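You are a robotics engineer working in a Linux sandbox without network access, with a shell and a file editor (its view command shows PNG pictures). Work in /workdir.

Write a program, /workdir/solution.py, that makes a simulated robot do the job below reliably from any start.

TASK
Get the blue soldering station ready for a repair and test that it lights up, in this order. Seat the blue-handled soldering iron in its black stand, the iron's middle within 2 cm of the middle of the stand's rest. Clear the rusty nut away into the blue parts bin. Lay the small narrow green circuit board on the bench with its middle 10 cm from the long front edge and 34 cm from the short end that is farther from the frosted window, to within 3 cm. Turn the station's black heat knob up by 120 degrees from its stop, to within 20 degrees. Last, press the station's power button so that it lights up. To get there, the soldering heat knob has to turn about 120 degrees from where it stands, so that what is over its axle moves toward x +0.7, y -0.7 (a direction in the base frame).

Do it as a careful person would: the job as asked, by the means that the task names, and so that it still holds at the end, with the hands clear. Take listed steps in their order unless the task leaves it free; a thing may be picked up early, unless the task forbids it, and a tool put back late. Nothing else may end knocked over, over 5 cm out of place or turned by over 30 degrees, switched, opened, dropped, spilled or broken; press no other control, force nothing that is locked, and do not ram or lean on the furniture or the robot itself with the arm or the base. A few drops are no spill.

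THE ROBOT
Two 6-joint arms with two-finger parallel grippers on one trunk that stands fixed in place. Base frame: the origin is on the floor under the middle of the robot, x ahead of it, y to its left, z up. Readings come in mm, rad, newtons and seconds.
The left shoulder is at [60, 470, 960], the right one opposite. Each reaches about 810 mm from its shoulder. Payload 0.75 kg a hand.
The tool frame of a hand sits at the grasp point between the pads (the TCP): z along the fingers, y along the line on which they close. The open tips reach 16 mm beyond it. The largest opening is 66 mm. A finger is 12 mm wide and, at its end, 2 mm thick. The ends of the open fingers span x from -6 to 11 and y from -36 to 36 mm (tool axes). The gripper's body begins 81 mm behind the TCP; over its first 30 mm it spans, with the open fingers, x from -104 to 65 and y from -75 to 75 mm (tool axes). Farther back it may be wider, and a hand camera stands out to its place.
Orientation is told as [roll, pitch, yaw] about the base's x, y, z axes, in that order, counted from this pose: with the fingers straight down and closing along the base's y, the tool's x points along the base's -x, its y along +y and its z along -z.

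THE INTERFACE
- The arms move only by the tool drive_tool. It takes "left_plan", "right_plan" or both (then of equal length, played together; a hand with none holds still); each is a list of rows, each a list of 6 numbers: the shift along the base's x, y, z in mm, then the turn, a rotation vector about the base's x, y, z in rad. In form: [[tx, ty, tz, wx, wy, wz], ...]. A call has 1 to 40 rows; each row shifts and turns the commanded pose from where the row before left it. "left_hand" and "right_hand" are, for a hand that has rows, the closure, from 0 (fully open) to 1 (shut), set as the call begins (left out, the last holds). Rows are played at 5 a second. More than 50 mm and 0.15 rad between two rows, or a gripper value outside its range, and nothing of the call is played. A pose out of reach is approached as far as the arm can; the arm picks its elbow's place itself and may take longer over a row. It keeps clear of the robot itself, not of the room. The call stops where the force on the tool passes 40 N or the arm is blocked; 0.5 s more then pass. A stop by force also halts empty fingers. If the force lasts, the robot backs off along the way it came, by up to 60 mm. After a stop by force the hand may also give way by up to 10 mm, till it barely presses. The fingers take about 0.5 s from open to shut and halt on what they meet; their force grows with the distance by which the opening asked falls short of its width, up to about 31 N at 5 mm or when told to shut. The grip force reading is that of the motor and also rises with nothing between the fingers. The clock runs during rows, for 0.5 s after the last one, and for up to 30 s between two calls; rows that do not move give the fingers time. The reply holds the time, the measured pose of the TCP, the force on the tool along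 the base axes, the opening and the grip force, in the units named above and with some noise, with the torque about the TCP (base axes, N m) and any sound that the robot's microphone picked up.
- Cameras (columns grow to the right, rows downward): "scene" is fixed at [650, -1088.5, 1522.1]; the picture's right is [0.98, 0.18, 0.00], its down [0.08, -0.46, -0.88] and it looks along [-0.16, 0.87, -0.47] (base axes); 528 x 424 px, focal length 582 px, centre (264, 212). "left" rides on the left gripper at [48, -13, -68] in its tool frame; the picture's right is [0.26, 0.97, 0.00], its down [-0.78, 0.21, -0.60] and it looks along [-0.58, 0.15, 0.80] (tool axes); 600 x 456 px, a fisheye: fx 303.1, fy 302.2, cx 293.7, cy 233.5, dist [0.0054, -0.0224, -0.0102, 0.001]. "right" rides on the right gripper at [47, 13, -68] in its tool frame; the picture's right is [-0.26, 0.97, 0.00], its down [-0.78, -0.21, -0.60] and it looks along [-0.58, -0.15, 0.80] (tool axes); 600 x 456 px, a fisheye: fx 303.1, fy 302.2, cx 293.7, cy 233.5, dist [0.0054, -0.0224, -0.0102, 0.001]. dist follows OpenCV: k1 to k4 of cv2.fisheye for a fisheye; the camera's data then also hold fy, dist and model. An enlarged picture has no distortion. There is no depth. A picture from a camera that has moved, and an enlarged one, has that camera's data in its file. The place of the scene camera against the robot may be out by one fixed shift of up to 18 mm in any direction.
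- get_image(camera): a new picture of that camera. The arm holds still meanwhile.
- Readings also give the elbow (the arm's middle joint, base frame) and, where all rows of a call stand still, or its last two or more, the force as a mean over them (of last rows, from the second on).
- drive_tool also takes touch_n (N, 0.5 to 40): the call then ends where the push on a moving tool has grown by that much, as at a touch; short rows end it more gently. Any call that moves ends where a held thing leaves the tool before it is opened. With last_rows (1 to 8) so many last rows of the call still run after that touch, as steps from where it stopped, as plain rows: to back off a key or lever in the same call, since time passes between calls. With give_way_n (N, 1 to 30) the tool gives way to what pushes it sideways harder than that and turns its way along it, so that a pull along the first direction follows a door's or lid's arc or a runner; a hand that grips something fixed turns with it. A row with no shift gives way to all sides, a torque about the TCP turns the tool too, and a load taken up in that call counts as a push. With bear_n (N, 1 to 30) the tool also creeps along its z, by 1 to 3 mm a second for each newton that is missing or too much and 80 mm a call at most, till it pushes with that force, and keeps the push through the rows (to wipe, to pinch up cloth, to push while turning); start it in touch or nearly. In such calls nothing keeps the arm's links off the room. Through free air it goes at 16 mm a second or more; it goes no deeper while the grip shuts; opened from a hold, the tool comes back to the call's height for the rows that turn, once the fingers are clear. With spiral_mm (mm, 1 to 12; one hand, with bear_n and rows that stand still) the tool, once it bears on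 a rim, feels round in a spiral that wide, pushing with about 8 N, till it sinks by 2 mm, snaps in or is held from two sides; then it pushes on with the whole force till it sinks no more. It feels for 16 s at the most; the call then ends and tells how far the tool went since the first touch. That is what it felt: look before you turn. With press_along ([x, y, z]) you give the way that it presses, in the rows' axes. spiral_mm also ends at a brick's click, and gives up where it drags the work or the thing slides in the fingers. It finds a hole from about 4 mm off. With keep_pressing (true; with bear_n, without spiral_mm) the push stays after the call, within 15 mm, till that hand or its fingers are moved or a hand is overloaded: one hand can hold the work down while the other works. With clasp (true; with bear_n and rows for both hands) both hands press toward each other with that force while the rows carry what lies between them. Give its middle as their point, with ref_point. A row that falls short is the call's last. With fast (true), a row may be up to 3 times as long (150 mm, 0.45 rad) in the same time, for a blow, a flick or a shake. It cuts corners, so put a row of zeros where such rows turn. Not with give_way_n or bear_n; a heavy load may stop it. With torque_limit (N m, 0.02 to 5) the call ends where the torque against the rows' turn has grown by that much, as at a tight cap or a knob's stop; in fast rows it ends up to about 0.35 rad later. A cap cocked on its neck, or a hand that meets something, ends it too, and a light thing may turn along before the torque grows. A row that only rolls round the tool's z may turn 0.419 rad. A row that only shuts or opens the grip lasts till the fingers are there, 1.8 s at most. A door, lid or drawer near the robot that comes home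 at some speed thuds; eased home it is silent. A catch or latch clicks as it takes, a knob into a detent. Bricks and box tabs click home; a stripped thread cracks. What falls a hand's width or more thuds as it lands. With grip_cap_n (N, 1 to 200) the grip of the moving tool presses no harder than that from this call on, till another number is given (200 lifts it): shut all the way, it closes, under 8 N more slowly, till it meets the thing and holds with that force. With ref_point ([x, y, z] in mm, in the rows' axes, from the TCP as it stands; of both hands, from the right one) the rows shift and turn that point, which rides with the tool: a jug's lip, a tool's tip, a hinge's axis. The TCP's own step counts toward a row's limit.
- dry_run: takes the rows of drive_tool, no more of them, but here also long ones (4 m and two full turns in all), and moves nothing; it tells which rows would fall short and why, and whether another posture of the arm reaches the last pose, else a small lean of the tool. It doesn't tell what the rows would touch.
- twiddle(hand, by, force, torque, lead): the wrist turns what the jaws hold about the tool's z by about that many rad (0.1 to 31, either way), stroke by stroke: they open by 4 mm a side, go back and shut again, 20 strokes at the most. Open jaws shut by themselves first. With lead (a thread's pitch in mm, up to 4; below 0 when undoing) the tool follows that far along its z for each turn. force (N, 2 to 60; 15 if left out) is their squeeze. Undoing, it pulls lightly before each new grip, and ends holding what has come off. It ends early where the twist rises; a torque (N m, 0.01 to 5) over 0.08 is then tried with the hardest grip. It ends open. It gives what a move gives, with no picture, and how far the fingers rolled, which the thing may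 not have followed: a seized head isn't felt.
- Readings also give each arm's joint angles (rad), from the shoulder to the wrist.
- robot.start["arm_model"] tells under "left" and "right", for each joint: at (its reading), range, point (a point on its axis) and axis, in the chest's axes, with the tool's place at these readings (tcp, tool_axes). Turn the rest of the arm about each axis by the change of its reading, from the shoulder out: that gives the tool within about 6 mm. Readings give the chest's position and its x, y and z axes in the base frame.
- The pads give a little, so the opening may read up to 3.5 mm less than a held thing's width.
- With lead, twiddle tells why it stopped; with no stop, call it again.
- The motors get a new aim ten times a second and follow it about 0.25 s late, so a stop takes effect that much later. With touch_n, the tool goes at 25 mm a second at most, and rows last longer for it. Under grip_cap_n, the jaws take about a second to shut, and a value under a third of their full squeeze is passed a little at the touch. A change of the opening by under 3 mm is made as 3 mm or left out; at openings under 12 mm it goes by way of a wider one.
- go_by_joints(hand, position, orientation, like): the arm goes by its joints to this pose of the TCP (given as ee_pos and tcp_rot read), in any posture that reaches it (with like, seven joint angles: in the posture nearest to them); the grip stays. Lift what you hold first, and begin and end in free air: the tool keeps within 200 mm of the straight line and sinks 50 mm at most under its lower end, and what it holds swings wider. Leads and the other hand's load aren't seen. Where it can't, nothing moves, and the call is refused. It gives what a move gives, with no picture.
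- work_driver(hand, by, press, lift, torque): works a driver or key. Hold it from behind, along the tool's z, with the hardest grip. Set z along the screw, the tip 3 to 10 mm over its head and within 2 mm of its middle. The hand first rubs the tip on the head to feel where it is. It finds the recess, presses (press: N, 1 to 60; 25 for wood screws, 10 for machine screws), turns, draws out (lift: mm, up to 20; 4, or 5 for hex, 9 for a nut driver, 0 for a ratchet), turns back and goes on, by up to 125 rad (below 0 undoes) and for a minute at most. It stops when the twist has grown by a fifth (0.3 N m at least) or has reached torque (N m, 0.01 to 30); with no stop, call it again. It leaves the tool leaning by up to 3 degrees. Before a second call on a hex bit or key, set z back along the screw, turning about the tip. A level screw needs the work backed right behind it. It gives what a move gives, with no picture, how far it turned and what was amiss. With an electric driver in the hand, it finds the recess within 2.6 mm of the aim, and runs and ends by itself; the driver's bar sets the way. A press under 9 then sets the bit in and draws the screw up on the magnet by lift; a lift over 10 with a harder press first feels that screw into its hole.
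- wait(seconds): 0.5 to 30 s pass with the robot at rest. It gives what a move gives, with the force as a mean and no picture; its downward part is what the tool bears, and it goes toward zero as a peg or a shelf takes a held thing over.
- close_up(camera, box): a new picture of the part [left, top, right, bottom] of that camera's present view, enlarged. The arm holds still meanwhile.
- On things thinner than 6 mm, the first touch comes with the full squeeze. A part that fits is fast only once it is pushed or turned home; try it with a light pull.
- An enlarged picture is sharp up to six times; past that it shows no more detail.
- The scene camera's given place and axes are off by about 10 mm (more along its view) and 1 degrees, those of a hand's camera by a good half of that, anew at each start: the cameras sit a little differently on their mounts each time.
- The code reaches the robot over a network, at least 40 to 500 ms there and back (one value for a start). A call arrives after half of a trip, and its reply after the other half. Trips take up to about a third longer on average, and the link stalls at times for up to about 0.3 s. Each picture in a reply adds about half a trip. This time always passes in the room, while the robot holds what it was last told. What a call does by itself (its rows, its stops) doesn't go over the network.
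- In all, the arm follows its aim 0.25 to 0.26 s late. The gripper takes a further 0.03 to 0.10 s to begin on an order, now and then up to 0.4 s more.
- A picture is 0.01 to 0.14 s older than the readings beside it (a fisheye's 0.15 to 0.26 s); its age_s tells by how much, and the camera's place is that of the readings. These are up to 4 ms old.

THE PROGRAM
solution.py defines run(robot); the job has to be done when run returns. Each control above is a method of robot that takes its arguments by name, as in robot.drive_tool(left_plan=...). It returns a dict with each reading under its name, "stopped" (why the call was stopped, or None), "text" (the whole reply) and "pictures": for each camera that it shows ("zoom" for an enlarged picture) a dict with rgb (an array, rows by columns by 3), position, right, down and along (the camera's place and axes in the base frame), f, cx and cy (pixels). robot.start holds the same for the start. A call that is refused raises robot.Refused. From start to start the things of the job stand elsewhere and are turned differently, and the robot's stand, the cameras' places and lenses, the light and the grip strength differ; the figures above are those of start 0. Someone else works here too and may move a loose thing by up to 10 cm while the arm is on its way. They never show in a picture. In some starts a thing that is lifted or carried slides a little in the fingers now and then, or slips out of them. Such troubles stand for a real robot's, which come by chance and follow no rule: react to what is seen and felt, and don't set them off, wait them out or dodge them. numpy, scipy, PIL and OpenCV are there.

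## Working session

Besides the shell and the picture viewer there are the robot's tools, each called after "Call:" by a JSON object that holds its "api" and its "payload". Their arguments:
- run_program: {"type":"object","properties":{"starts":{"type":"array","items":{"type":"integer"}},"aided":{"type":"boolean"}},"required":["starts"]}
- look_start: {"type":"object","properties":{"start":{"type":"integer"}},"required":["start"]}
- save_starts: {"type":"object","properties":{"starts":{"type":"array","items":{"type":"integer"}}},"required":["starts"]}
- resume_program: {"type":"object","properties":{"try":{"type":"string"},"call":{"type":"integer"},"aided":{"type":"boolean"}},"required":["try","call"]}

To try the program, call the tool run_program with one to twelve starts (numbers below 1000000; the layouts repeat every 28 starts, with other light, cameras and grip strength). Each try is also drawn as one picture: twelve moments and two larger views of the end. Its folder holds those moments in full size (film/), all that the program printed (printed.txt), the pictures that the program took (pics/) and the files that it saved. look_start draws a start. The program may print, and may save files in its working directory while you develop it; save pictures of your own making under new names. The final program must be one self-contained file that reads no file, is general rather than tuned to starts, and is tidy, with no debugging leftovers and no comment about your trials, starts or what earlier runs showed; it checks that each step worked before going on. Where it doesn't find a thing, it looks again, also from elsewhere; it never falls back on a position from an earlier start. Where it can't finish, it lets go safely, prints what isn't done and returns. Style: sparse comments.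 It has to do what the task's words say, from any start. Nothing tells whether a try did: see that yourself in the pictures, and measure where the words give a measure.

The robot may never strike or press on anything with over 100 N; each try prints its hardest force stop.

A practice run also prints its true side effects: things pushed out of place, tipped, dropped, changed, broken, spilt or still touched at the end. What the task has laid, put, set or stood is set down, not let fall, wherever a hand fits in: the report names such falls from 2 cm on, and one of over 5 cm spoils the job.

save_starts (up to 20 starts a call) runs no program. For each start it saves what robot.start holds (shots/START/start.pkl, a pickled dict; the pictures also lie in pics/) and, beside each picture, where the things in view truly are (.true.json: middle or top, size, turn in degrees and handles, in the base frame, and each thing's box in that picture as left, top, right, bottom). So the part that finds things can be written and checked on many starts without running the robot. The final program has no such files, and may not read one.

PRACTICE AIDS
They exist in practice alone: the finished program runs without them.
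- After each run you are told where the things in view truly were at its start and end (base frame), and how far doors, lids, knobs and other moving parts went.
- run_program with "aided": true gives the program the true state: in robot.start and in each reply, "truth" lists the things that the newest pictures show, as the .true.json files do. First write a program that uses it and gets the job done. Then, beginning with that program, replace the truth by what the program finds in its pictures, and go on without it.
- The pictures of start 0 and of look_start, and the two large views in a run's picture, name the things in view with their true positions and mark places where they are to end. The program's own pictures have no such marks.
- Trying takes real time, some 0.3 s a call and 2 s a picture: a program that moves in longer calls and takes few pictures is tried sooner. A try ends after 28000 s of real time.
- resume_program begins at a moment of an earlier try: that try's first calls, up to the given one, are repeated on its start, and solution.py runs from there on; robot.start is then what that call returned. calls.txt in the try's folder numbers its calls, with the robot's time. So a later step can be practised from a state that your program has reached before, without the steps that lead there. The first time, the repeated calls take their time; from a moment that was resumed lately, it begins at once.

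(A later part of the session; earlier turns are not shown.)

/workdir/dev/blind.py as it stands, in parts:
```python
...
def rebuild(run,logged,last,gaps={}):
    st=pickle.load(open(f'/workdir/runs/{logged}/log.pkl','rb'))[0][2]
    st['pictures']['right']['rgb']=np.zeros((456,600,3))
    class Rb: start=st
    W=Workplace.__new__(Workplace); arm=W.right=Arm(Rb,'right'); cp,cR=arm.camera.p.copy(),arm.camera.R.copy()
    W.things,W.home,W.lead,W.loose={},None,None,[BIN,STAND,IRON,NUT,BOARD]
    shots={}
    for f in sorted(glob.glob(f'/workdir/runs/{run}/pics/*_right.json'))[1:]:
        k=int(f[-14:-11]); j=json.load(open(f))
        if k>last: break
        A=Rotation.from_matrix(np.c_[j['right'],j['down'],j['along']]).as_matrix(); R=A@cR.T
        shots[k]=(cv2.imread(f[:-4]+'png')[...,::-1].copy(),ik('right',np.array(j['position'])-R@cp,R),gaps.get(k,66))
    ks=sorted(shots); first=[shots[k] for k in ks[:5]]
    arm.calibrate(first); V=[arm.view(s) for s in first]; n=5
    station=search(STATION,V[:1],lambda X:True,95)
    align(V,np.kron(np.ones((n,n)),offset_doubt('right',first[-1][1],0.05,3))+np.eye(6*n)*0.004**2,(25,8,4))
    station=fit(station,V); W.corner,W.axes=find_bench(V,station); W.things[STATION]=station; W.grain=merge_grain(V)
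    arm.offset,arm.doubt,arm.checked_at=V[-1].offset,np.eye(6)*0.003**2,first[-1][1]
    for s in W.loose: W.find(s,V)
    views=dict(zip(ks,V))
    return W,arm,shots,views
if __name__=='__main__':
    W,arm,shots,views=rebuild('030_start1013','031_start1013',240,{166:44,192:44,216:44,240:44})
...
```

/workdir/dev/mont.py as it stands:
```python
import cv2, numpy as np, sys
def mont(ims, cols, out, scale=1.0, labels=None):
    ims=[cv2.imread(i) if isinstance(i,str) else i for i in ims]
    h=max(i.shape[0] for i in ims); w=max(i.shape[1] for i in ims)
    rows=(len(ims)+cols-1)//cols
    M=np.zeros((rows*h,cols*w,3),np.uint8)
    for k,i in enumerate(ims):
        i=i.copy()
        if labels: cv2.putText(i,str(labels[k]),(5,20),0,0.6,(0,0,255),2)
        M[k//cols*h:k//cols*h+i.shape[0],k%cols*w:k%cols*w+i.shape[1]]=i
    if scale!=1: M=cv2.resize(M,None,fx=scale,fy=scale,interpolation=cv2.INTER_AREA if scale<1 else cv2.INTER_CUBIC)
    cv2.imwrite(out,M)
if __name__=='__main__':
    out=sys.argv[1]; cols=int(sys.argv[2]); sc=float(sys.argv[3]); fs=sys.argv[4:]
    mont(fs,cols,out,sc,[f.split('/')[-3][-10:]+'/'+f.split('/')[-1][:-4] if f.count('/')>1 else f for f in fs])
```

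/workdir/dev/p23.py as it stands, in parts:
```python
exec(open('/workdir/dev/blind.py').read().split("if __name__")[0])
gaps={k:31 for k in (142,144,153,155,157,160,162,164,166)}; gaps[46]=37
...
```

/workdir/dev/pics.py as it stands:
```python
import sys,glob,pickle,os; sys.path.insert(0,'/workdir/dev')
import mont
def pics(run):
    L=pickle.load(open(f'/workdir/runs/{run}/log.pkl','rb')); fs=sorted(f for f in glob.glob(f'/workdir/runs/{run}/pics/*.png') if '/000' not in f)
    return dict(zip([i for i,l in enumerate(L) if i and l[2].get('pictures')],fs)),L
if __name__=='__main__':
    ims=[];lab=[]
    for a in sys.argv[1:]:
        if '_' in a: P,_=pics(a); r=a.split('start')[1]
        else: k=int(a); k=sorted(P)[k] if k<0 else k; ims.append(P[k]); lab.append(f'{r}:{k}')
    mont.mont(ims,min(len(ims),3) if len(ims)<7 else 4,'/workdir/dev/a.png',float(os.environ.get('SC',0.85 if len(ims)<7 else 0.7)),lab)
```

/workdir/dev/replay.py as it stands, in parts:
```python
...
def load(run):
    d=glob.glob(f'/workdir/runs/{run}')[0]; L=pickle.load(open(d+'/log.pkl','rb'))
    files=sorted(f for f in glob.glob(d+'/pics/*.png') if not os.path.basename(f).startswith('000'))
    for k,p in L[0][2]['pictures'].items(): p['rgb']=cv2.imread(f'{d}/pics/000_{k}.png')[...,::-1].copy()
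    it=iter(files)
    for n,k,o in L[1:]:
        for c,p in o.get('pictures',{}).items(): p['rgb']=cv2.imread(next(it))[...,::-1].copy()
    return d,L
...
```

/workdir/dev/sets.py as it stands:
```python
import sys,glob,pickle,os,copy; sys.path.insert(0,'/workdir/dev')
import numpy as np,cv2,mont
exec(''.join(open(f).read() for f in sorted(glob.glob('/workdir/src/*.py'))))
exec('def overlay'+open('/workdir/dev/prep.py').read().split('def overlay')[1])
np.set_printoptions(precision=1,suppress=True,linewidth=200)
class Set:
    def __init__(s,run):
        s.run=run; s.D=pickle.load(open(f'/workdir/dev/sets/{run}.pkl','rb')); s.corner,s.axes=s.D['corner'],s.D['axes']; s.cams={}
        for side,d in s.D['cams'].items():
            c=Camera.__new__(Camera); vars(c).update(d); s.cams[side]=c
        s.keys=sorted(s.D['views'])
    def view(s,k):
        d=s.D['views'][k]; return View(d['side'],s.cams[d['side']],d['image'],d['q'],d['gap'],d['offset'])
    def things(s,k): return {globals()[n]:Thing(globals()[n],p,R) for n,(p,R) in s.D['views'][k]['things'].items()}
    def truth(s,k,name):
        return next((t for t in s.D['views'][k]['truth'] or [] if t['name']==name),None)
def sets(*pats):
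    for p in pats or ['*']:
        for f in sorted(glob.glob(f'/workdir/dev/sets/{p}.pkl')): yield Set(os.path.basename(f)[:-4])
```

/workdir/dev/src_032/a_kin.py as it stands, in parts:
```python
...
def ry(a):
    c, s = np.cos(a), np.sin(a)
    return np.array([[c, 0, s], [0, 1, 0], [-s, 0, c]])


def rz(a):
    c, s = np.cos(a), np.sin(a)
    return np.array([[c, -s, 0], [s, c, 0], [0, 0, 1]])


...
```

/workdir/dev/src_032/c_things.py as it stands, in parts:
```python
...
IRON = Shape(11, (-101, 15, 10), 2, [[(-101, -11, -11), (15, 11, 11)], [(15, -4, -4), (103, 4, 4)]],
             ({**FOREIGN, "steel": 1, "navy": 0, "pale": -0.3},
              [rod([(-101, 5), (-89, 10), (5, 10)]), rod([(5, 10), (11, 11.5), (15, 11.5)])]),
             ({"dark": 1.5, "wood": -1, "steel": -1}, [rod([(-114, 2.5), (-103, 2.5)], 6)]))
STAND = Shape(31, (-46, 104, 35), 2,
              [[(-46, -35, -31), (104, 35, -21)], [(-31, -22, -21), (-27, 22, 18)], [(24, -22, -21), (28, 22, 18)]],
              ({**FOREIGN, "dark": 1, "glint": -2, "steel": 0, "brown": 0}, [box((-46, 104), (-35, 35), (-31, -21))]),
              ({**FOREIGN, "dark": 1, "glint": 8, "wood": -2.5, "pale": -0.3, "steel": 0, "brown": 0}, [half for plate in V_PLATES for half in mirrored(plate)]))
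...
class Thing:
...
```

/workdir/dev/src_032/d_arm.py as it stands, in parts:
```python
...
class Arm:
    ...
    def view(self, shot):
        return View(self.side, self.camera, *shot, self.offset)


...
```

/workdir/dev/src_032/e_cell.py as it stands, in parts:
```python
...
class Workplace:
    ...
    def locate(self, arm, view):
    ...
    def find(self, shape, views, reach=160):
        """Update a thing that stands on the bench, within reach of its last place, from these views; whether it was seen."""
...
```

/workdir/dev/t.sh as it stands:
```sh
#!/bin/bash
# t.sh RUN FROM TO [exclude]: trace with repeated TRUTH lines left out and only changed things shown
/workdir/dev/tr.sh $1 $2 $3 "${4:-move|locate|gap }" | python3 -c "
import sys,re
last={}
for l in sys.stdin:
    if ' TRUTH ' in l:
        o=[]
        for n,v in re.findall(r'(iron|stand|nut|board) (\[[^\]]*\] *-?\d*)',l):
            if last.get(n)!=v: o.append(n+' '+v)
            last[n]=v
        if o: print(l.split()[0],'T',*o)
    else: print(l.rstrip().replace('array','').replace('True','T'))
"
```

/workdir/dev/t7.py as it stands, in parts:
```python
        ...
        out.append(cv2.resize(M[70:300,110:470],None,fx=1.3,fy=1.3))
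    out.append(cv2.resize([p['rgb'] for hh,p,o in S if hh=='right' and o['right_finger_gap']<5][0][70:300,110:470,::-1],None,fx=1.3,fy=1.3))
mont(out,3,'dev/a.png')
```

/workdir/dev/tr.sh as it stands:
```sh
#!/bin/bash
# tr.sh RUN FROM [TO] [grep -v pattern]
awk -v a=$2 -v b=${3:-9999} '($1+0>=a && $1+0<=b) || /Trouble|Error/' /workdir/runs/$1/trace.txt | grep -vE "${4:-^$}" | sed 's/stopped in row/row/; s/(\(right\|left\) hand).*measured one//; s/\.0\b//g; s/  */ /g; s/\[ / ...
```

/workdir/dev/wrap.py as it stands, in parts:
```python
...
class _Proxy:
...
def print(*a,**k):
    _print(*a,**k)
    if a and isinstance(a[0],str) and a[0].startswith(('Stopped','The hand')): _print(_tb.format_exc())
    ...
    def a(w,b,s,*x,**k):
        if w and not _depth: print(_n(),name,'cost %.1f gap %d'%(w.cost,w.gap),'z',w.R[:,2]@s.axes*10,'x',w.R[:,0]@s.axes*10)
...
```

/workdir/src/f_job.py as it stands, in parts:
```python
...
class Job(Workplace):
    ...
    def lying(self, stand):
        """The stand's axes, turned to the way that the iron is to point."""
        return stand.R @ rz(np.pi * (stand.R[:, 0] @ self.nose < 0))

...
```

Call:
{"api": "run_program", "payload": {"starts": [1120,1121,1122,1128,1129,1131,1133,1135,1220,1137,1138,1139], "aided": true}}

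```text
start 1120: the program ran to its end; ended at 793 s after 311 calls; force stops 0; side effects: none; picture: runs/036_start1120/film.png
truly, at the start (base frame, mm): soldering iron middle [568.0, -285.0, 911.0], turned -44.0 degrees; iron stand top [514.0, -97.0, 931.0], turned -107.0 degrees; rusty nut middle [449.0, -9.0, 906.0], turned 21.0 degrees; salvage bin middle [628.0, 146.0, 962.0], turned 123.0 degrees; green circuit board middle [405.0, -1.0, 903.0], turned 45.0 degrees; soldering heat knob middle [706.0, -108.0, 926.0], turned to 0.0 degrees (shut 0.0, open 240.0); soldering station power button middle [668.0, -62.0, 926.0], slid to -0.0 (shut 0.0, open 2.0); soldering iron lead middle [527.0, -86.0, 910.0]; soldering iron stand middle [542.0, -105.0, 924.0], turned -107.0 degrees
truly, at the end (base frame, mm): soldering iron middle [532.0, -92.0, 939.0], turned -13.0 degrees; iron stand top [525.0, -93.0, 931.0], turned -109.0 degrees; rusty nut middle [658.0, 97.0, 914.0], turned -1.0 degrees; salvage bin middle [628.0, 146.0, 963.0], turned 123.0 degrees; green circuit board middle [461.0, -137.0, 916.0], turned 48.0 degrees; soldering heat knob middle [706.0, -108.0, 926.0], turned to 0.0 degrees (shut 0.0, open 240.0); soldering station power button middle [668.0, -62.0, 926.0], slid to -0.0 (shut 0.0, open 2.0); soldering iron stand middle [553.0, -103.0, 924.0], turned -109.0 degrees
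truly, parts that move: soldering heat knob turns from 0 (shut) to 240 (open) degrees: 0 at the start, 0 to 0 on the way, 0 at the end; soldering station power button slides from 0 (shut) to 2 (open) mm: -0 at the start, -0 to -0 on the way, -0 at the end; left test bench drawer slides from 0 (shut) to 415 (open) mm: 0 at the start, 0 to 0 on the way, 0 at the end
Stopped: the circuit board is not in sight. Not done: circuit board in its place, heat knob turned up, station switched on.

start 1121: the program ran to its end; ended at 672 s after 276 calls; force stops 0; side effects: none; picture: runs/036_start1121/film.png
truly, at the start (base frame, mm): soldering iron middle [603.0, -279.0, 911.0], turned -45.0 degrees; iron stand top [404.0, -146.0, 931.0], turned -8.0 degrees; rusty nut middle [407.0, 53.0, 906.0], turned -155.0 degrees; salvage bin middle [589.0, 168.0, 962.0], turned 128.0 degrees; green circuit board middle [321.0, -13.0, 903.0], turned 45.0 degrees; test bench top top [1018.0, -354.0, 900.0], turned -45.0 degrees; soldering heat knob middle [671.0, -73.0, 926.0], turned to 0.0 degrees (shut 0.0, open 240.0); soldering station power button middle [632.0, -27.0, 926.0], slid to -0.0 (shut 0.0, open 2.0); soldering iron stand middle [408.0, -117.0, 924.0], turned -8.0 degrees; soldering iron lead middle [529.0, -125.0, 907.0]
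truly, at the end (base frame, mm): soldering iron middle [400.0, -160.0, 936.0], turned -97.0 degrees; iron stand top [402.0, -147.0, 931.0], turned -8.0 degrees; rusty nut middle [617.0, 133.0, 910.0], turned -142.0 degrees; salvage bin middle [587.0, 167.0, 963.0], turned 127.0 degrees; green circuit board middle [571.0, -223.0, 903.0], turned -1.0 degrees; soldering heat knob middle [673.0, -73.0, 926.0], turned to 117.4 degrees (shut 0.0, open 240.0); soldering station power button middle [634.0, -27.0, 926.0], slid to -0.0 (shut 0.0, open 2.0); soldering iron stand middle [406.0, -118.0, 924.0], turned -8.0 degrees; soldering iron lead middle [466.0, -69.0, 934.0]
truly, parts that move: soldering heat knob turns from 0 (shut) to 240 (open) degrees: 0 at the start, 0 to 117.4 on the way, 117.4 at the end; soldering station power button slides from 0 (shut) to 2 (open) mm: -0 at the start, -0 to 1.5 on the way, -0 at the end; left test bench drawer slides from 0 (shut) to 415 (open) mm: 0 at the start, 0 to 0 on the way, 0 at the end

start 1122: the program ran to its end; ended at 731 s after 337 calls; force stops 9, the hardest at 40 N; side effects: none; picture: runs/036_start1122/film.png
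truly, at the start (base frame, mm): soldering iron middle [695.0, -147.0, 911.0], turned -45.0 degrees; iron stand top [418.0, -145.0, 931.0], turned -44.0 degrees; rusty nut middle [491.0, -4.0, 906.0], turned -72.0 degrees; salvage bin middle [598.0, 112.0, 962.0], turned -43.0 degrees; green circuit board middle [363.0, -110.0, 903.0], turned 45.0 degrees; test bench top top [1054.0, -389.0, 900.0], turned -45.0 degrees; soldering heat knob middle [706.0, -108.0, 926.0], turned to 0.0 degrees (shut 0.0, open 240.0); soldering station power button middle [668.0, -62.0, 926.0], slid to -0.0 (shut 0.0, open 2.0); soldering iron stand middle [439.0, -124.0, 924.0], turned -44.0 degrees
truly, at the end (base frame, mm): soldering iron middle [411.0, -155.0, 937.0], turned -132.0 degrees; iron stand top [418.0, -145.0, 931.0], turned -44.0 degrees; rusty nut middle [629.0, 90.0, 910.0], turned -17.0 degrees; salvage bin middle [597.0, 110.0, 963.0], turned -43.0 degrees; green circuit board middle [605.0, -258.0, 903.0], turned 30.0 degrees; soldering heat knob middle [708.0, -109.0, 926.0], turned to 119.4 degrees (shut 0.0, open 240.0); soldering station power button middle [669.0, -63.0, 926.0], slid to -0.0 (shut 0.0, open 2.0); soldering iron stand middle [439.0, -124.0, 924.0], turned -44.0 degrees; soldering iron lead middle [511.0, -82.0, 931.0]
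truly, parts that move: soldering heat knob turns from 0 (shut) to 240 (open) degrees: 0 at the start, 0 to 119.8 on the way, 119.4 at the end; soldering station power button slides from 0 (shut) to 2 (open) mm: -0 at the start, -0 to 0.8 on the way, -0 at the end; left test bench drawer slides from 0 (shut) to 415 (open) mm: 0 at the start, 0 to 0 on the way, 0 at the end

start 1128: the program ran to its end; ended at 616 s after 261 calls; force stops 1, the hardest at 40 N; side effects: key board was dropped, not set down; green circuit board was let fall 7 cm into its place; picture: runs/036_start1128/film.png
truly, at the start (base frame, mm): soldering iron middle [597.0, -289.0, 911.0], turned -45.0 degrees; iron stand top [469.0, -54.0, 931.0], turned 153.0 degrees; rusty nut middle [470.0, 132.0, 906.0], turned -177.0 degrees; salvage bin middle [616.0, 204.0, 962.0], turned 134.0 degrees; green circuit board middle [402.0, 36.0, 903.0], turned 45.0 degrees; test bench top top [1054.0, -318.0, 900.0], turned -45.0 degrees; soldering heat knob middle [706.0, -38.0, 926.0], turned to 0.0 degrees (shut 0.0, open 240.0); soldering station power button middle [668.0, 9.0, 926.0], slid to -0.0 (shut 0.0, open 2.0)
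truly, at the end (base frame, mm): soldering iron middle [462.0, -65.0, 936.0], turned -116.0 degrees; iron stand top [465.0, -57.0, 931.0], turned 153.0 degrees; rusty nut middle [658.0, 172.0, 910.0], turned -70.0 degrees; salvage bin middle [616.0, 204.0, 963.0], turned 134.0 degrees; green circuit board middle [610.0, -187.0, 903.0], turned 45.0 degrees; soldering heat knob middle [705.0, -38.0, 926.0], turned to 111.8 degrees (shut 0.0, open 240.0); soldering station power button middle [667.0, 9.0, 926.0], slid to -0.0 (shut 0.0, open 2.0); soldering iron stand middle [452.0, -84.0, 924.0], turned 153.0 degrees
truly, parts that move: soldering heat knob turns from 0 (shut) to 240 (open) degrees: 0 at the start, 0 to 111.8 on the way, 111.8 at the end; soldering station power button slides from 0 (shut) to 2 (open) mm: -0 at the start, -0 to 1.3 on the way, -0 at the end; left test bench drawer slides from 0 (shut) to 415 (open) mm: 0 at the start, 0 to 0 on the way, 0 at the end

start 1129: the program ran to its end; ended at 748 s after 295 calls; force stops 0; side effects: none; picture: runs/036_start1129/film.png
truly, at the start (base frame, mm): soldering iron middle [666.0, -244.0, 911.0], turned -45.0 degrees; iron stand top [388.0, -196.0, 931.0], turned -29.0 degrees; rusty nut middle [392.0, -62.0, 906.0], turned 122.0 degrees; salvage bin middle [566.0, 113.0, 962.0], turned 135.0 degrees; green circuit board middle [311.0, -35.0, 903.0], turned 45.0 degrees; test bench top top [983.0, -389.0, 900.0], turned -45.0 degrees; soldering heat knob middle [635.0, -109.0, 926.0], turned to 0.0 degrees (shut 0.0, open 240.0); soldering station power button middle [597.0, -62.0, 926.0], slid to -0.0 (shut 0.0, open 2.0)
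truly, at the end (base frame, mm): soldering iron middle [381.0, -208.0, 936.0], turned -120.0 degrees; iron stand top [388.0, -197.0, 931.0], turned -29.0 degrees; rusty nut middle [595.0, 87.0, 910.0], turned 155.0 degrees; salvage bin middle [566.0, 113.0, 963.0], turned 135.0 degrees; green circuit board middle [537.0, -257.0, 903.0], turned 45.0 degrees; soldering heat knob middle [637.0, -109.0, 926.0], turned to 116.7 degrees (shut 0.0, open 240.0); soldering station power button middle [598.0, -63.0, 926.0], slid to -0.0 (shut 0.0, open 2.0); soldering iron stand middle [402.0, -171.0, 924.0], turned -29.0 degrees
truly, parts that move: soldering heat knob turns from 0 (shut) to 240 (open) degrees: 0 at the start, 0 to 116.7 on the way, 116.7 at the end; soldering station power button slides from 0 (shut) to 2 (open) mm: -0 at the start, -0 to 0.4 on the way, -0 at the end; left test bench drawer slides from 0 (shut) to 415 (open) mm: 0 at the start, 0 to 0 on the way, 0 at the end

start 1131: the program ran to its end; ended at 689 s after 312 calls; force stops 2, the hardest at 40 N; side effects: none; picture: runs/036_start1131/film.png
truly, at the start (base frame, mm): soldering iron middle [589.0, -178.0, 911.0], turned -45.0 degrees; iron stand top [507.0, -32.0, 931.0], turned 132.0 degrees; rusty nut middle [392.0, 37.0, 906.0], turned -133.0 degrees; salvage bin middle [592.0, 175.0, 962.0], turned 136.0 degrees; green circuit board middle [346.0, -73.0, 903.0], turned 45.0 degrees; soldering heat knob middle [671.0, -73.0, 926.0], turned to 0.0 degrees (shut 0.0, open 240.0); soldering station power button middle [632.0, -27.0, 926.0], slid to -0.0 (shut 0.0, open 2.0)
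truly, at the end (base frame, mm): soldering iron middle [480.0, -67.0, 938.0], turned -138.0 degrees; iron stand top [484.0, -60.0, 931.0], turned 129.0 degrees; rusty nut middle [626.0, 138.0, 910.0], turned -137.0 degrees; salvage bin middle [592.0, 174.0, 963.0], turned 136.0 degrees; green circuit board middle [570.0, -226.0, 903.0], turned 30.0 degrees; soldering heat knob middle [673.0, -74.0, 926.0], turned to 121.0 degrees (shut 0.0, open 240.0); soldering station power button middle [634.0, -29.0, 926.0], slid to -0.0 (shut 0.0, open 2.0); soldering iron stand middle [461.0, -79.0, 924.0], turned 129.0 degrees
truly, parts that move: soldering heat knob turns from 0 (shut) to 240 (open) degrees: 0 at the start, 0 to 121.2 on the way, 121 at the end; soldering station power button slides from 0 (shut) to 2 (open) mm: -0 at the start, -0 to 1.1 on the way, -0 at the end; left test bench drawer slides from 0 (shut) to 415 (open) mm: 0 at the start, 0 to 0 on the way, 0 at the end

start 1133: the program ran to its end; ended at 680 s after 277 calls; force stops 0; side effects: none; picture: runs/036_start1133/film.png
truly, at the start (base frame, mm): soldering iron middle [585.0, -314.0, 911.0], turned -45.0 degrees; iron stand top [513.0, -73.0, 931.0], turned 11.0 degrees; rusty nut middle [299.0, -26.0, 906.0], turned 44.0 degrees; salvage bin middle [601.0, 148.0, 962.0], turned 135.0 degrees; green circuit board middle [407.0, 16.0, 903.0], turned 45.0 degrees; soldering heat knob middle [671.0, -73.0, 926.0], turned to 0.0 degrees (shut 0.0, open 240.0); soldering station power button middle [632.0, -27.0, 926.0], slid to -0.0 (shut 0.0, open 2.0)
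truly, at the end (base frame, mm): soldering iron middle [518.0, -84.0, 936.0], turned -78.0 degrees; iron stand top [515.0, -72.0, 931.0], turned 11.0 degrees; rusty nut middle [630.0, 120.0, 910.0], turned -28.0 degrees; salvage bin middle [601.0, 148.0, 963.0], turned 135.0 degrees; green circuit board middle [575.0, -221.0, 903.0], turned 15.0 degrees; soldering heat knob middle [670.0, -74.0, 926.0], turned to 118.1 degrees (shut 0.0, open 240.0)
truly, parts that move: soldering heat knob turns from 0 (shut) to 240 (open) degrees: 0 at the start, 0 to 118.1 on the way, 118.1 at the end; soldering station power button slides from 0 (shut) to 2 (open) mm: -0 at the start, -0 to 0.6 on the way, -0 at the end; left test bench drawer slides from 0 (shut) to 415 (open) mm: 0 at the start, 0 to 0 on the way, 0 at the end

start 1135: the program ran to its end; ended at 627 s after 259 calls; force stops 0; side effects: none; picture: runs/036_start1135/film.png
truly, at the start (base frame, mm): soldering iron middle [507.0, -387.0, 911.0], turned -45.0 degrees; iron stand top [401.0, -183.0, 931.0], turned -132.0 degrees; rusty nut middle [409.0, -100.0, 906.0], turned 125.0 degrees; salvage bin middle [566.0, 42.0, 962.0], turned 135.0 degrees; green circuit board middle [359.0, -98.0, 903.0], turned 45.0 degrees; soldering heat knob middle [635.0, -179.0, 926.0], turned to 0.0 degrees (shut 0.0, open 240.0); soldering station power button middle [597.0, -133.0, 926.0], slid to -0.0 (shut 0.0, open 2.0); soldering iron stand middle [424.0, -203.0, 924.0], turned -132.0 degrees; soldering iron lead middle [427.0, -207.0, 907.0]
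truly, at the end (base frame, mm): soldering iron middle [411.0, -188.0, 936.0], turned -41.0 degrees; iron stand top [405.0, -184.0, 931.0], turned -133.0 degrees; rusty nut middle [602.0, 10.0, 910.0], turned 130.0 degrees; salvage bin middle [565.0, 41.0, 963.0], turned 135.0 degrees; green circuit board middle [538.0, -330.0, 903.0], turned 74.0 degrees; soldering heat knob middle [635.0, -179.0, 926.0], turned to 115.7 degrees (shut 0.0, open 240.0); soldering station power button middle [597.0, -133.0, 926.0], slid to -0.0 (shut 0.0, open 2.0); soldering iron stand middle [427.0, -204.0, 924.0], turned -133.0 degrees; soldering iron lead middle [408.0, -163.0, 921.0]
truly, parts that move: soldering heat knob turns from 0 (shut) to 240 (open) degrees: 0 at the start, 0 to 115.7 on the way, 115.7 at the end; soldering station power button slides from 0 (shut) to 2 (open) mm: -0 at the start, -0 to 1.3 on the way, -0 at the end; left test bench drawer slides from 0 (shut) to 415 (open) mm: 0 at the start, 0 to 0 on the way, 0 at the end

start 1220: the program ran to its end; ended at 1045 s after 416 calls; force stops 0; side effects: none; picture: runs/036_start1220/film.png
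truly, at the start (base frame, mm): soldering iron middle [530.0, -343.0, 911.0], turned -45.0 degrees; iron stand top [400.0, -141.0, 931.0], turned 139.0 degrees; rusty nut middle [457.0, -61.0, 906.0], turned 38.0 degrees; salvage bin middle [566.0, 113.0, 962.0], turned 135.0 degrees; green circuit board middle [383.0, -57.0, 903.0], turned 45.0 degrees; soldering heat knob middle [635.0, -109.0, 926.0], turned to 0.0 degrees (shut 0.0, open 240.0); soldering station power button middle [597.0, -62.0, 926.0], slid to -0.0 (shut 0.0, open 2.0); soldering iron stand middle [380.0, -164.0, 924.0], turned 139.0 degrees; soldering iron lead middle [445.0, -162.0, 904.0]
truly, at the end (base frame, mm): soldering iron middle [394.0, -152.0, 937.0], turned -128.0 degrees; iron stand top [398.0, -145.0, 931.0], turned 139.0 degrees; rusty nut middle [599.0, 82.0, 910.0], turned 116.0 degrees; salvage bin middle [566.0, 113.0, 963.0], turned 135.0 degrees; green circuit board middle [538.0, -258.0, 903.0], turned -75.0 degrees; soldering heat knob middle [637.0, -109.0, 926.0], turned to 122.3 degrees (shut 0.0, open 240.0); soldering station power button middle [598.0, -63.0, 926.0], slid to -0.0 (shut 0.0, open 2.0); soldering iron stand middle [378.0, -167.0, 924.0], turned 139.0 degrees; soldering iron lead middle [467.0, -81.0, 922.0]
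truly, parts that move: soldering heat knob turns from 0 (shut) to 240 (open) degrees: 0 at the start, 0 to 122.3 on the way, 122.3 at the end; soldering station power button slides from 0 (shut) to 2 (open) mm: -0 at the start, -0 to 1 on the way, -0 at the end; left test bench drawer slides from 0 (shut) to 415 (open) mm: 0 at the start, 0 to 0 on the way, 0 at the end

start 1137: the program ran to its end; ended at 740 s after 328 calls; force stops 0; side effects: none; picture: runs/036_start1137/film.png
truly, at the start (base frame, mm): soldering iron middle [482.0, -383.0, 911.0], turned -44.0 degrees; iron stand top [490.0, -150.0, 931.0], turned 102.0 degrees; rusty nut middle [407.0, -13.0, 906.0], turned -51.0 degrees; salvage bin middle [566.0, 42.0, 962.0], turned 135.0 degrees; green circuit board middle [338.0, -132.0, 903.0], turned 45.0 degrees; soldering heat knob middle [635.0, -179.0, 926.0], turned to 0.0 degrees (shut 0.0, open 240.0); soldering station power button middle [597.0, -133.0, 926.0], slid to -0.0 (shut 0.0, open 2.0); soldering iron lead middle [407.0, -139.0, 904.0]; soldering iron stand middle [460.0, -156.0, 924.0], turned 102.0 degrees
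truly, at the end (base frame, mm): soldering iron middle [490.0, -175.0, 938.0], turned -4.0 degrees; iron stand top [477.0, -176.0, 931.0], turned 83.0 degrees; rusty nut middle [595.0, 10.0, 910.0], turned -136.0 degrees; salvage bin middle [566.0, 42.0, 963.0], turned 135.0 degrees; green circuit board middle [536.0, -328.0, 903.0], turned -15.0 degrees; soldering heat knob middle [637.0, -180.0, 926.0], turned to 119.6 degrees (shut 0.0, open 240.0); soldering station power button middle [598.0, -134.0, 926.0], slid to -0.0 (shut 0.0, open 2.0); soldering iron stand middle [447.0, -172.0, 924.0], turned 83.0 degrees; soldering iron lead middle [396.0, -83.0, 908.0]
truly, parts that move: soldering heat knob turns from 0 (shut) to 240 (open) degrees: 0 at the start, 0 to 119.6 on the way, 119.6 at the end; soldering station power button slides from 0 (shut) to 2 (open) mm: -0 at the start, -0 to 1.5 on the way, -0 at the end; left test bench drawer slides from 0 (shut) to 415 (open) mm: 0 at the start, 0 to 0 on the way, 0 at the end

start 1138: the program ran to its end; ended at 617 s after 291 calls; force stops 1, the hardest at 40 N; side effects: none; picture: runs/036_start1138/film.png
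truly, at the start (base frame, mm): soldering iron middle [642.0, -229.0, 911.0], turned -45.0 degrees; iron stand top [459.0, -15.0, 931.0], turned -42.0 degrees; rusty nut middle [434.0, 105.0, 906.0], turned -65.0 degrees; salvage bin middle [636.0, 184.0, 962.0], turned 135.0 degrees; green circuit board middle [348.0, 4.0, 903.0], turned 45.0 degrees; soldering heat knob middle [706.0, -38.0, 926.0], turned to 0.0 degrees (shut 0.0, open 240.0); soldering station power button middle [668.0, 9.0, 926.0], slid to -0.0 (shut 0.0, open 2.0)
truly, at the end (base frame, mm): soldering iron middle [452.0, -23.0, 937.0], turned -131.0 degrees; iron stand top [459.0, -14.0, 931.0], turned -42.0 degrees; rusty nut middle [674.0, 150.0, 910.0], turned -27.0 degrees; salvage bin middle [636.0, 184.0, 963.0], turned 135.0 degrees; green circuit board middle [603.0, -192.0, 903.0], turned 45.0 degrees; soldering heat knob middle [704.0, -38.0, 926.0], turned to 116.4 degrees (shut 0.0, open 240.0)
truly, parts that move: soldering heat knob turns from 0 (shut) to 240 (open) degrees: 0 at the start, 0 to 116.4 on the way, 116.4 at the end; soldering station power button slides from 0 (shut) to 2 (open) mm: -0 at the start, -0 to 0.5 on the way, -0 at the end; left test bench drawer slides from 0 (shut) to 415 (open) mm: 0 at the start, 0 to 0 on the way, 0 at the end

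start 1139: the program ran to its end; ended at 668 s after 275 calls; force stops 0; side effects: none; picture: runs/036_start1139/film.png
truly, at the start (base frame, mm): soldering iron middle [576.0, -301.0, 911.0], turned -44.0 degrees; iron stand top [487.0, -20.0, 931.0], turned -106.0 degrees; rusty nut middle [388.0, 44.0, 906.0], turned 20.0 degrees; salvage bin middle [600.0, 188.0, 962.0], turned 135.0 degrees; green circuit board middle [329.0, -47.0, 903.0], turned 45.0 degrees; soldering heat knob middle [671.0, -73.0, 926.0], turned to 0.0 degrees (shut 0.0, open 240.0); soldering station power button middle [632.0, -27.0, 926.0], slid to -0.0 (shut 0.0, open 2.0); soldering iron lead middle [465.0, -92.0, 906.0]; soldering iron stand middle [516.0, -28.0, 924.0], turned -106.0 degrees
truly, at the end (base frame, mm): soldering iron middle [501.0, -20.0, 937.0], turned -12.0 degrees; iron stand top [493.0, -20.0, 931.0], turned -105.0 degrees; rusty nut middle [631.0, 162.0, 910.0], turned 36.0 degrees; salvage bin middle [600.0, 188.0, 963.0], turned 135.0 degrees; green circuit board middle [575.0, -223.0, 903.0], turned 45.0 degrees; soldering heat knob middle [670.0, -73.0, 926.0], turned to 117.1 degrees (shut 0.0, open 240.0); soldering station power button middle [632.0, -27.0, 926.0], slid to -0.0 (shut 0.0, open 2.0)
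truly, parts that move: soldering heat knob turns from 0 (shut) to 240 (open) degrees: 0 at the start, 0 to 117.1 on the way, 117.1 at the end; soldering station power button slides from 0 (shut) to 2 (open) mm: -0 at the start, -0 to 1.5 on the way, -0 at the end; left test bench drawer slides from 0 (shut) to 415 (open) mm: 0 at the start, 0 to 0 on the way, 0 at the end
```

```bash
cd /workdir; for d in runs/036_*; do echo "== ${d##*start} $(grep -c FALLEN $d/trace.txt) fallen; hunts $(grep -c 'hunt circuit' $d/trace.txt)"; grep -E "INJECTED|TRUTH" $d/trace.txt | awk '/INJECTED/{print; f=1; next} f&&/board/{match($0,/board \[[^]]*\] [-0-9.]*/); print "    ", $1, substr($0,RSTART,RLENGTH); f=0}' | paste - - ; done; dev/t.sh 036_start1120 190 311 | cut -c1-170 | grep -E "board|####|INJ" | tail -40
```

```text
== 1120 22 fallen; hunts 2
42 INJECTED DROP at [ 505. -101. 1004.]	     49 board [522.0, -82.0, 913.0] 55.0
== 1121 0 fallen; hunts 0
41 INJECTED DROP at [ 548. -248.  978.]	     48 board [544.0, -249.0, 915.0] 31.0
== 1122 0 fallen; hunts 0
41 INJECTED DROP at [ 349. -106. 1000.]	     48 board [352.0, -112.0, 903.0] 26.0
== 1128 0 fallen; hunts 0
41 INJECTED DROP at [ 612. -179. 1007.]	     48 board [613.0, -181.0, 903.0] 45.0
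== 1129 0 fallen; hunts 0
43 INJECTED DROP at [ 522. -225.  951.]	     50 board [519.0, -226.0, 903.0] 47.0
== 1131 0 fallen; hunts 1
64 INJECTED DROP at [ 384. -101.  957.]	     71 board [371.0, -109.0, 909.0] 38.0
== 1133 0 fallen; hunts 0
43 INJECTED DROP at [ 488. -143. 1006.]	     50 board [481.0, -151.0, 903.0] 16.0
== 1135 9 fallen; hunts 1
41 INJECTED DROP at [ 500. -153. 1004.]	     48 board [496.0, -152.0, 908.0] 77.0
== 1137 0 fallen; hunts 0
204 INJECTED DROP at [ 469. -198. 1006.]	     210 board [511.0, -234.0, 903.0] -14.0
== 1138 0 fallen; hunts 0
41 INJECTED DROP at [ 356.  -17. 1009.]	     48 board [344.0, -26.0, 903.0] 46.0
== 1139 0 fallen; hunts 0
43 INJECTED DROP at [326. -51. 998.]	     50 board [322.0, -53.0, 903.0] 45.0
== 1220 0 fallen; hunts 0
41 INJECTED DROP at [ 463.  -91. 1005.]	     48 board [451.0, -91.0, 907.0] -24.0
191 T iron [491,-244,911] -32 stand [520,-97,931] -107 nut [452,18,906] 20 board [480,-165,914] 75
204 ##### slide
207 ##### scan
211 T iron [520,-267,911] -32 stand [522,-93,931] -109 board [481,-161,910] 65
229 T iron [522,-95,977] -18 board [472,-150,917] 65
229 ##### hunt stand
231 T iron [471,-189,1072] -6 board [470,-160,930] 61
233 T iron [526,-95,976] -16 board [466,-144,925] 57
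241 ##### scan
244 T iron [532,-92,939] -13 stand [525,-93,931] -109 board [461,-137,916] 48
254 ##### bin_nut
278 ##### review
278 ##### scan
292 ##### lay_board
295 ##### hunt cboard
```

```bash
cd /workdir; dev/t.sh 036_start1120 40 200 | cut -c1-150 | grep -E "board|####|INJ|snared" | head -60; python3 dev/pics.py 036_start1120 48 50 57 191 244 295 297 299 303
```

```text
40 ##### stow
40 snared False near 93 gate 0
41 ##### set_down
42 INJECTED DROP at [505 -101 1004]
46 ##### review
46 ##### scan
49 T iron [568,-285,911] -44 stand [514,-97,931] -107 nut [449,-9,906] 21 board [522,-82,913] 55
66 ##### stow
66 snared False near 88 gate 0
67 ##### set_down
76 ##### review
76 ##### scan
89 ##### seat_iron
97 ##### hunt stand
110 ##### scan
113 T iron [525,-99,936] -13 stand [518,-98,931] -105 board [526,-83,913] 57
123 ##### uncover_board
129 T iron [526,-97,936] -14 stand [519,-96,931] -106 board [527,-81,913] 56
132 ##### hunt cboard
141 ##### stow
141 snared False near 35 gate 0
142 ##### set_down
144 T iron [475,-192,958] -26 stand [520,-97,931] -107 board [476,-163,940] 67
148 ##### review
148 ##### scan
152 T iron [474,-204,917] -28 board [483,-164,914] 79
162 ##### scan
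175 ##### seat_iron
181 ##### slide
184 ##### scan
187 T iron [491,-244,911] -32 board [480,-165,914] 75Traceback (most recent call last):
  File "/workdir/dev/pics.py", line 10, in <module>
    else: k=int(a); k=sorted(P)[k] if k<0 else k; ims.append(P[k]); lab.append(f'{r}:{k}')
                                                             ~^^^
KeyError: 48
```

```bash
cd /workdir; grep -nE "^(4[6-9]|5[0-9]|6[01]) .*(circuit|board_way)" runs/036_start1120/trace.txt | grep -v TRUTH| cut -c1-160; grep -E "find circuit" runs/036_start1120/trace.txt | cut -c1-140 | tail -22; python3 - <<'E'
import sys; sys.path.insert(0,'/workdir/dev'); from pics import *
P,L=pics('036_start1120'); print(sorted(P)[10:22],sorted(P)[-16:])
ks=[49,51,53]+sorted(P)[-8:-2]
mont.mont([P[k] for k in ks],3,'/workdir/dev/a.png',0.85,ks)
E
```

```text
95:59 find circuit board True [156.7 169.1   3.5] yaw 98 q 0.63 seen 1.00 FALLEN moved [-89.   25.9 -87.1]
97:59 board_way cost 93.7 gap 44 z [-0.3  2.4 -9.7] x [-1.3  9.6  2.4]
59 find circuit board True [156.7 169.1   3.5] yaw 98 q 0.63 seen 1.00 FALLEN moved [-89.   25.9 -87.1]
89 find circuit board True [156.8 168.6   3.5] yaw 98 q 0.62 seen 1.00 FALLEN moved [ 0.1 -0.5  0. ]
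123 find circuit board False [156.8 168.6   3.5] yaw 98 q 0.62 seen 1.00 FALLEN moved [0. 0. 0.]
126 find circuit board True [186.9 145.8   3.5] yaw 202 q 0.53 seen 1.00 FALLEN moved [ 30.1 -22.8   0. ]
129 find circuit board True [185.7 199.8   3.5] yaw 192 q 0.51 seen 1.00 FALLEN moved [-1.3 54.   0. ]
132 find circuit board False [185.7 199.8   3.5] yaw 192 q 0.51 seen 1.00 FALLEN moved [0. 0. 0.]
134 find circuit board True [190.5 151.    3.5] yaw 197 q 0.55 seen 1.00 FALLEN moved [  4.8 -48.8   0. ]
137 find circuit board True [191.3 147.3   3.5] yaw 202 q 0.52 seen 0.99 FALLEN moved [ 0.8 -3.7  0. ]
162 find circuit board True [179.5  94.6   3.5] yaw -60 q 0.55 seen 1.00 FALLEN moved [-30.6  34.   -1.5]
175 find circuit board True [179.8  94.1   3.5] yaw -60 q 0.54 seen 1.00 FALLEN moved [ 0.3 -0.4  0. ]
197 find circuit board False [179.8  94.1   3.5] yaw -60 q 0.54 seen 1.00 FALLEN moved [0. 0. 0.]
221 find circuit board False [179.8  94.1   3.5] yaw -60 q 0.54 seen 1.00 FALLEN moved [0. 0. 0.]
254 find circuit board False [179.8  94.1   3.5] yaw -60 q 0.54 seen 1.00 FALLEN moved [0. 0. 0.]
292 find circuit board False [179.8  94.1   3.5] yaw -60 q 0.54 seen 1.00 FALLEN moved [0. 0. 0.]
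295 find circuit board False [179.8  94.1   3.5] yaw -60 q 0.54 seen 1.00 FALLEN moved [0. 0. 0.]
298 find circuit board False [179.8  94.1   3.5] yaw -60 q 0.54 seen 1.00 FALLEN moved [0. 0. 0.]
300 find circuit board False [179.8  94.1   3.5] yaw -60 q 0.54 seen 1.00 FALLEN moved [0. 0. 0.]
302 find circuit board False [179.8  94.1   3.5] yaw -60 q 0.54 seen 1.00 FALLEN moved [0. 0. 0.]
304 find circuit board False [179.8  94.1   3.5] yaw -60 q 0.54 seen 1.00 FALLEN moved [0. 0. 0.]
306 find circuit board False [179.8  94.1   3.5] yaw -60 q 0.54 seen 1.00 FALLEN moved [0. 0. 0.]
308 find circuit board False [179.8  94.1   3.5] yaw -60 q 0.54 seen 1.00 FALLEN moved [0. 0. 0.]
310 find circuit board False [179.8  94.1   3.5] yaw -60 q 0.54 seen 1.00 FALLEN moved [0. 0. 0.]
[27, 29, 31, 33, 36, 49, 51, 53, 55, 57, 59, 62] [264, 274, 282, 284, 286, 288, 290, 292, 295, 298, 300, 302, 304, 306, 308, 310]
```

View /workdir/dev/a.png

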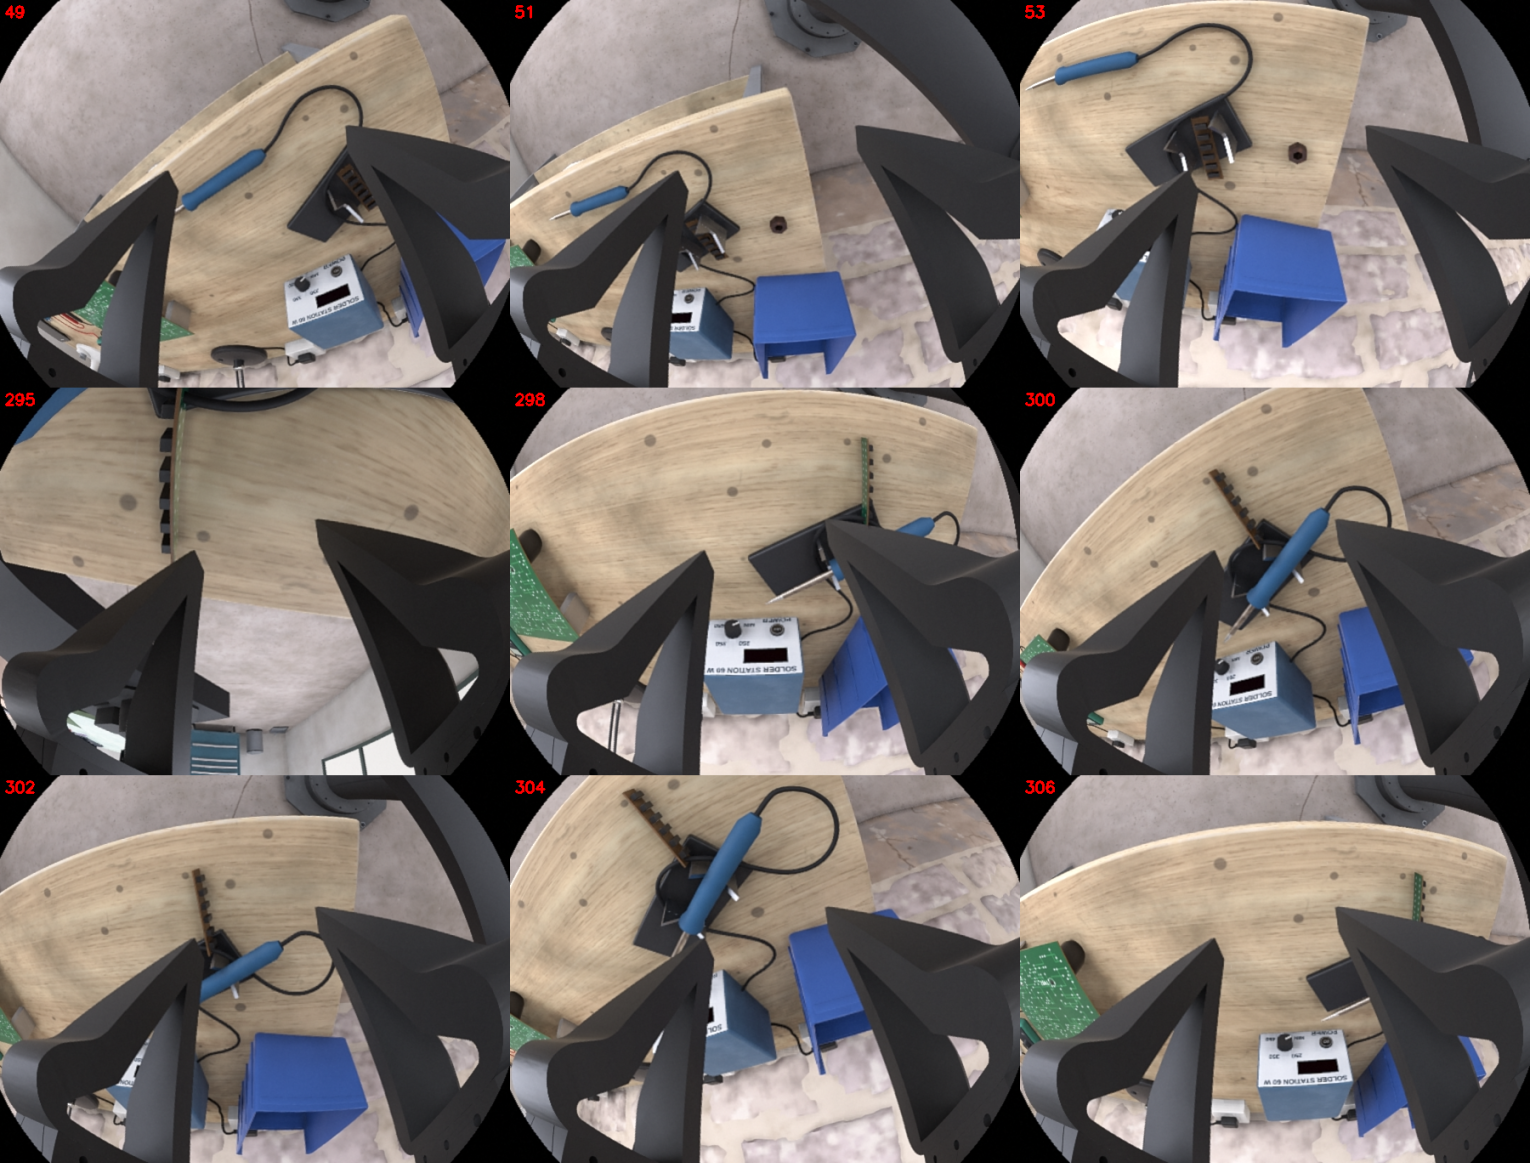

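```bash
cd /workdir; cat > dev/p25.py <<'E'
exec(open('/workdir/dev/blind.py').read().split("if __name__")[0])
run='036_start1120'
L=pickle.load(open(f'/workdir/runs/{run}/log.pkl','rb'))
fs=sorted(f for f in glob.glob(f'/workdir/runs/{run}/pics/*.png') if '/000' not in f)
call={int(f[-3-len(f.split('_')[-1])-1:][:3]):i for i,f in zip([i for i,l in enumerate(L) if i and l[2].get('pictures')],fs)}
W,arm,shots,views=rebuild(run,run,9999,{k:L[i][2]['right_finger_gap'] for k,i in call.items()})
V={}
for k in sorted(shots):
    i=call[k]
    if 49<=i<=59 or 113<=i<=137 or i>=282:
        v=arm.view(shots[k]); print(i,W.locate(arm,v),end=' '); V[i]=v
W.home=W.things[STAND]
def truth(i):
    T={t['name']:t for t in L[i][2]['truth']}; return T
st=W.things[STAND]; lying=st.R@rz(np.pi*(st.R[0,0]<0)); W.things[IRON]=Thing(IRON,st.p+lying@[8,0,5],lying@ry(0.1))
out={}
for name,(a,b) in {'mid':(113,123),'end':(282,292)}.items():
    S=[V[k] for k in V if a<=k<=b]; print([W.find(s,S) for s in (STAND,IRON,STAND,IRON)])
    out[name]=[(t.p,t.R,[k for k,s in globals().items() if s is t.shape and k.isupper()][0]) for t in W.things.values()]
    print([(n,p) for p,R,n in out[name]])
pickle.dump({'views':{k:(v.image,v.q,v.gap,v.offset) for k,v in V.items()},'things':out['end'],'mid':out['mid'],'W':(W.corner,W.axes,dict(vars(arm.camera)))},open('/workdir/dev/b1120.pkl','wb'))
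E
python3 dev/p25.py
```

```text
Traceback (most recent call last):
  File "/workdir/dev/p25.py", line 6, in <module>
    W,arm,shots,views=rebuild(run,run,9999,{k:L[i][2]['right_finger_gap'] for k,i in call.items()})
                                              ~~~~~~~^^^^^^^^^^^^^^^^^^^^
KeyError: 'right_finger_gap'
```

```bash
cd /workdir; sed -i "s/{k:L\[i\]\[2\]\['right_finger_gap'\] for/{k:next(L[j][2]['right_finger_gap'] for j in range(i,-1,-1) if 'right_finger_gap' in L[j][2]) for/" dev/p25.py; python3 dev/p25.py
```

```text
49 True 51 True 53 True 55 True 57 True 59 True 113 True 115 True 117 True 119 True 121 True 123 True 126 True 129 True 132 True 134 True 137 True 282 True 284 True 286 True 288 True 290 True 292 True 295 True 298 True 300 True 302 True 304 True 306 True 308 True 310 True [True, True, True, True]
[('STATION', array([688.8, -85.8, 926. ])), ('BIN', array([628. , 143.8, 962. ])), ('STAND', array([515.6, -97.3, 931. ])), ('IRON', array([ 520.9, -100.7,  936.6])), ('NUT', array([445.5,  -9.5, 906. ])), ('BOARD', array([401.6,  -0.9, 903.5]))]
[True, True, True, True]
[('STATION', array([688.8, -85.8, 926. ])), ('BIN', array([628. , 143.8, 962. ])), ('STAND', array([520. , -94.4, 931. ])), ('IRON', array([527.6, -94.4, 940.5])), ('NUT', array([445.5,  -9.5, 906. ])), ('BOARD', array([401.6,  -0.9, 903.5]))]
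```

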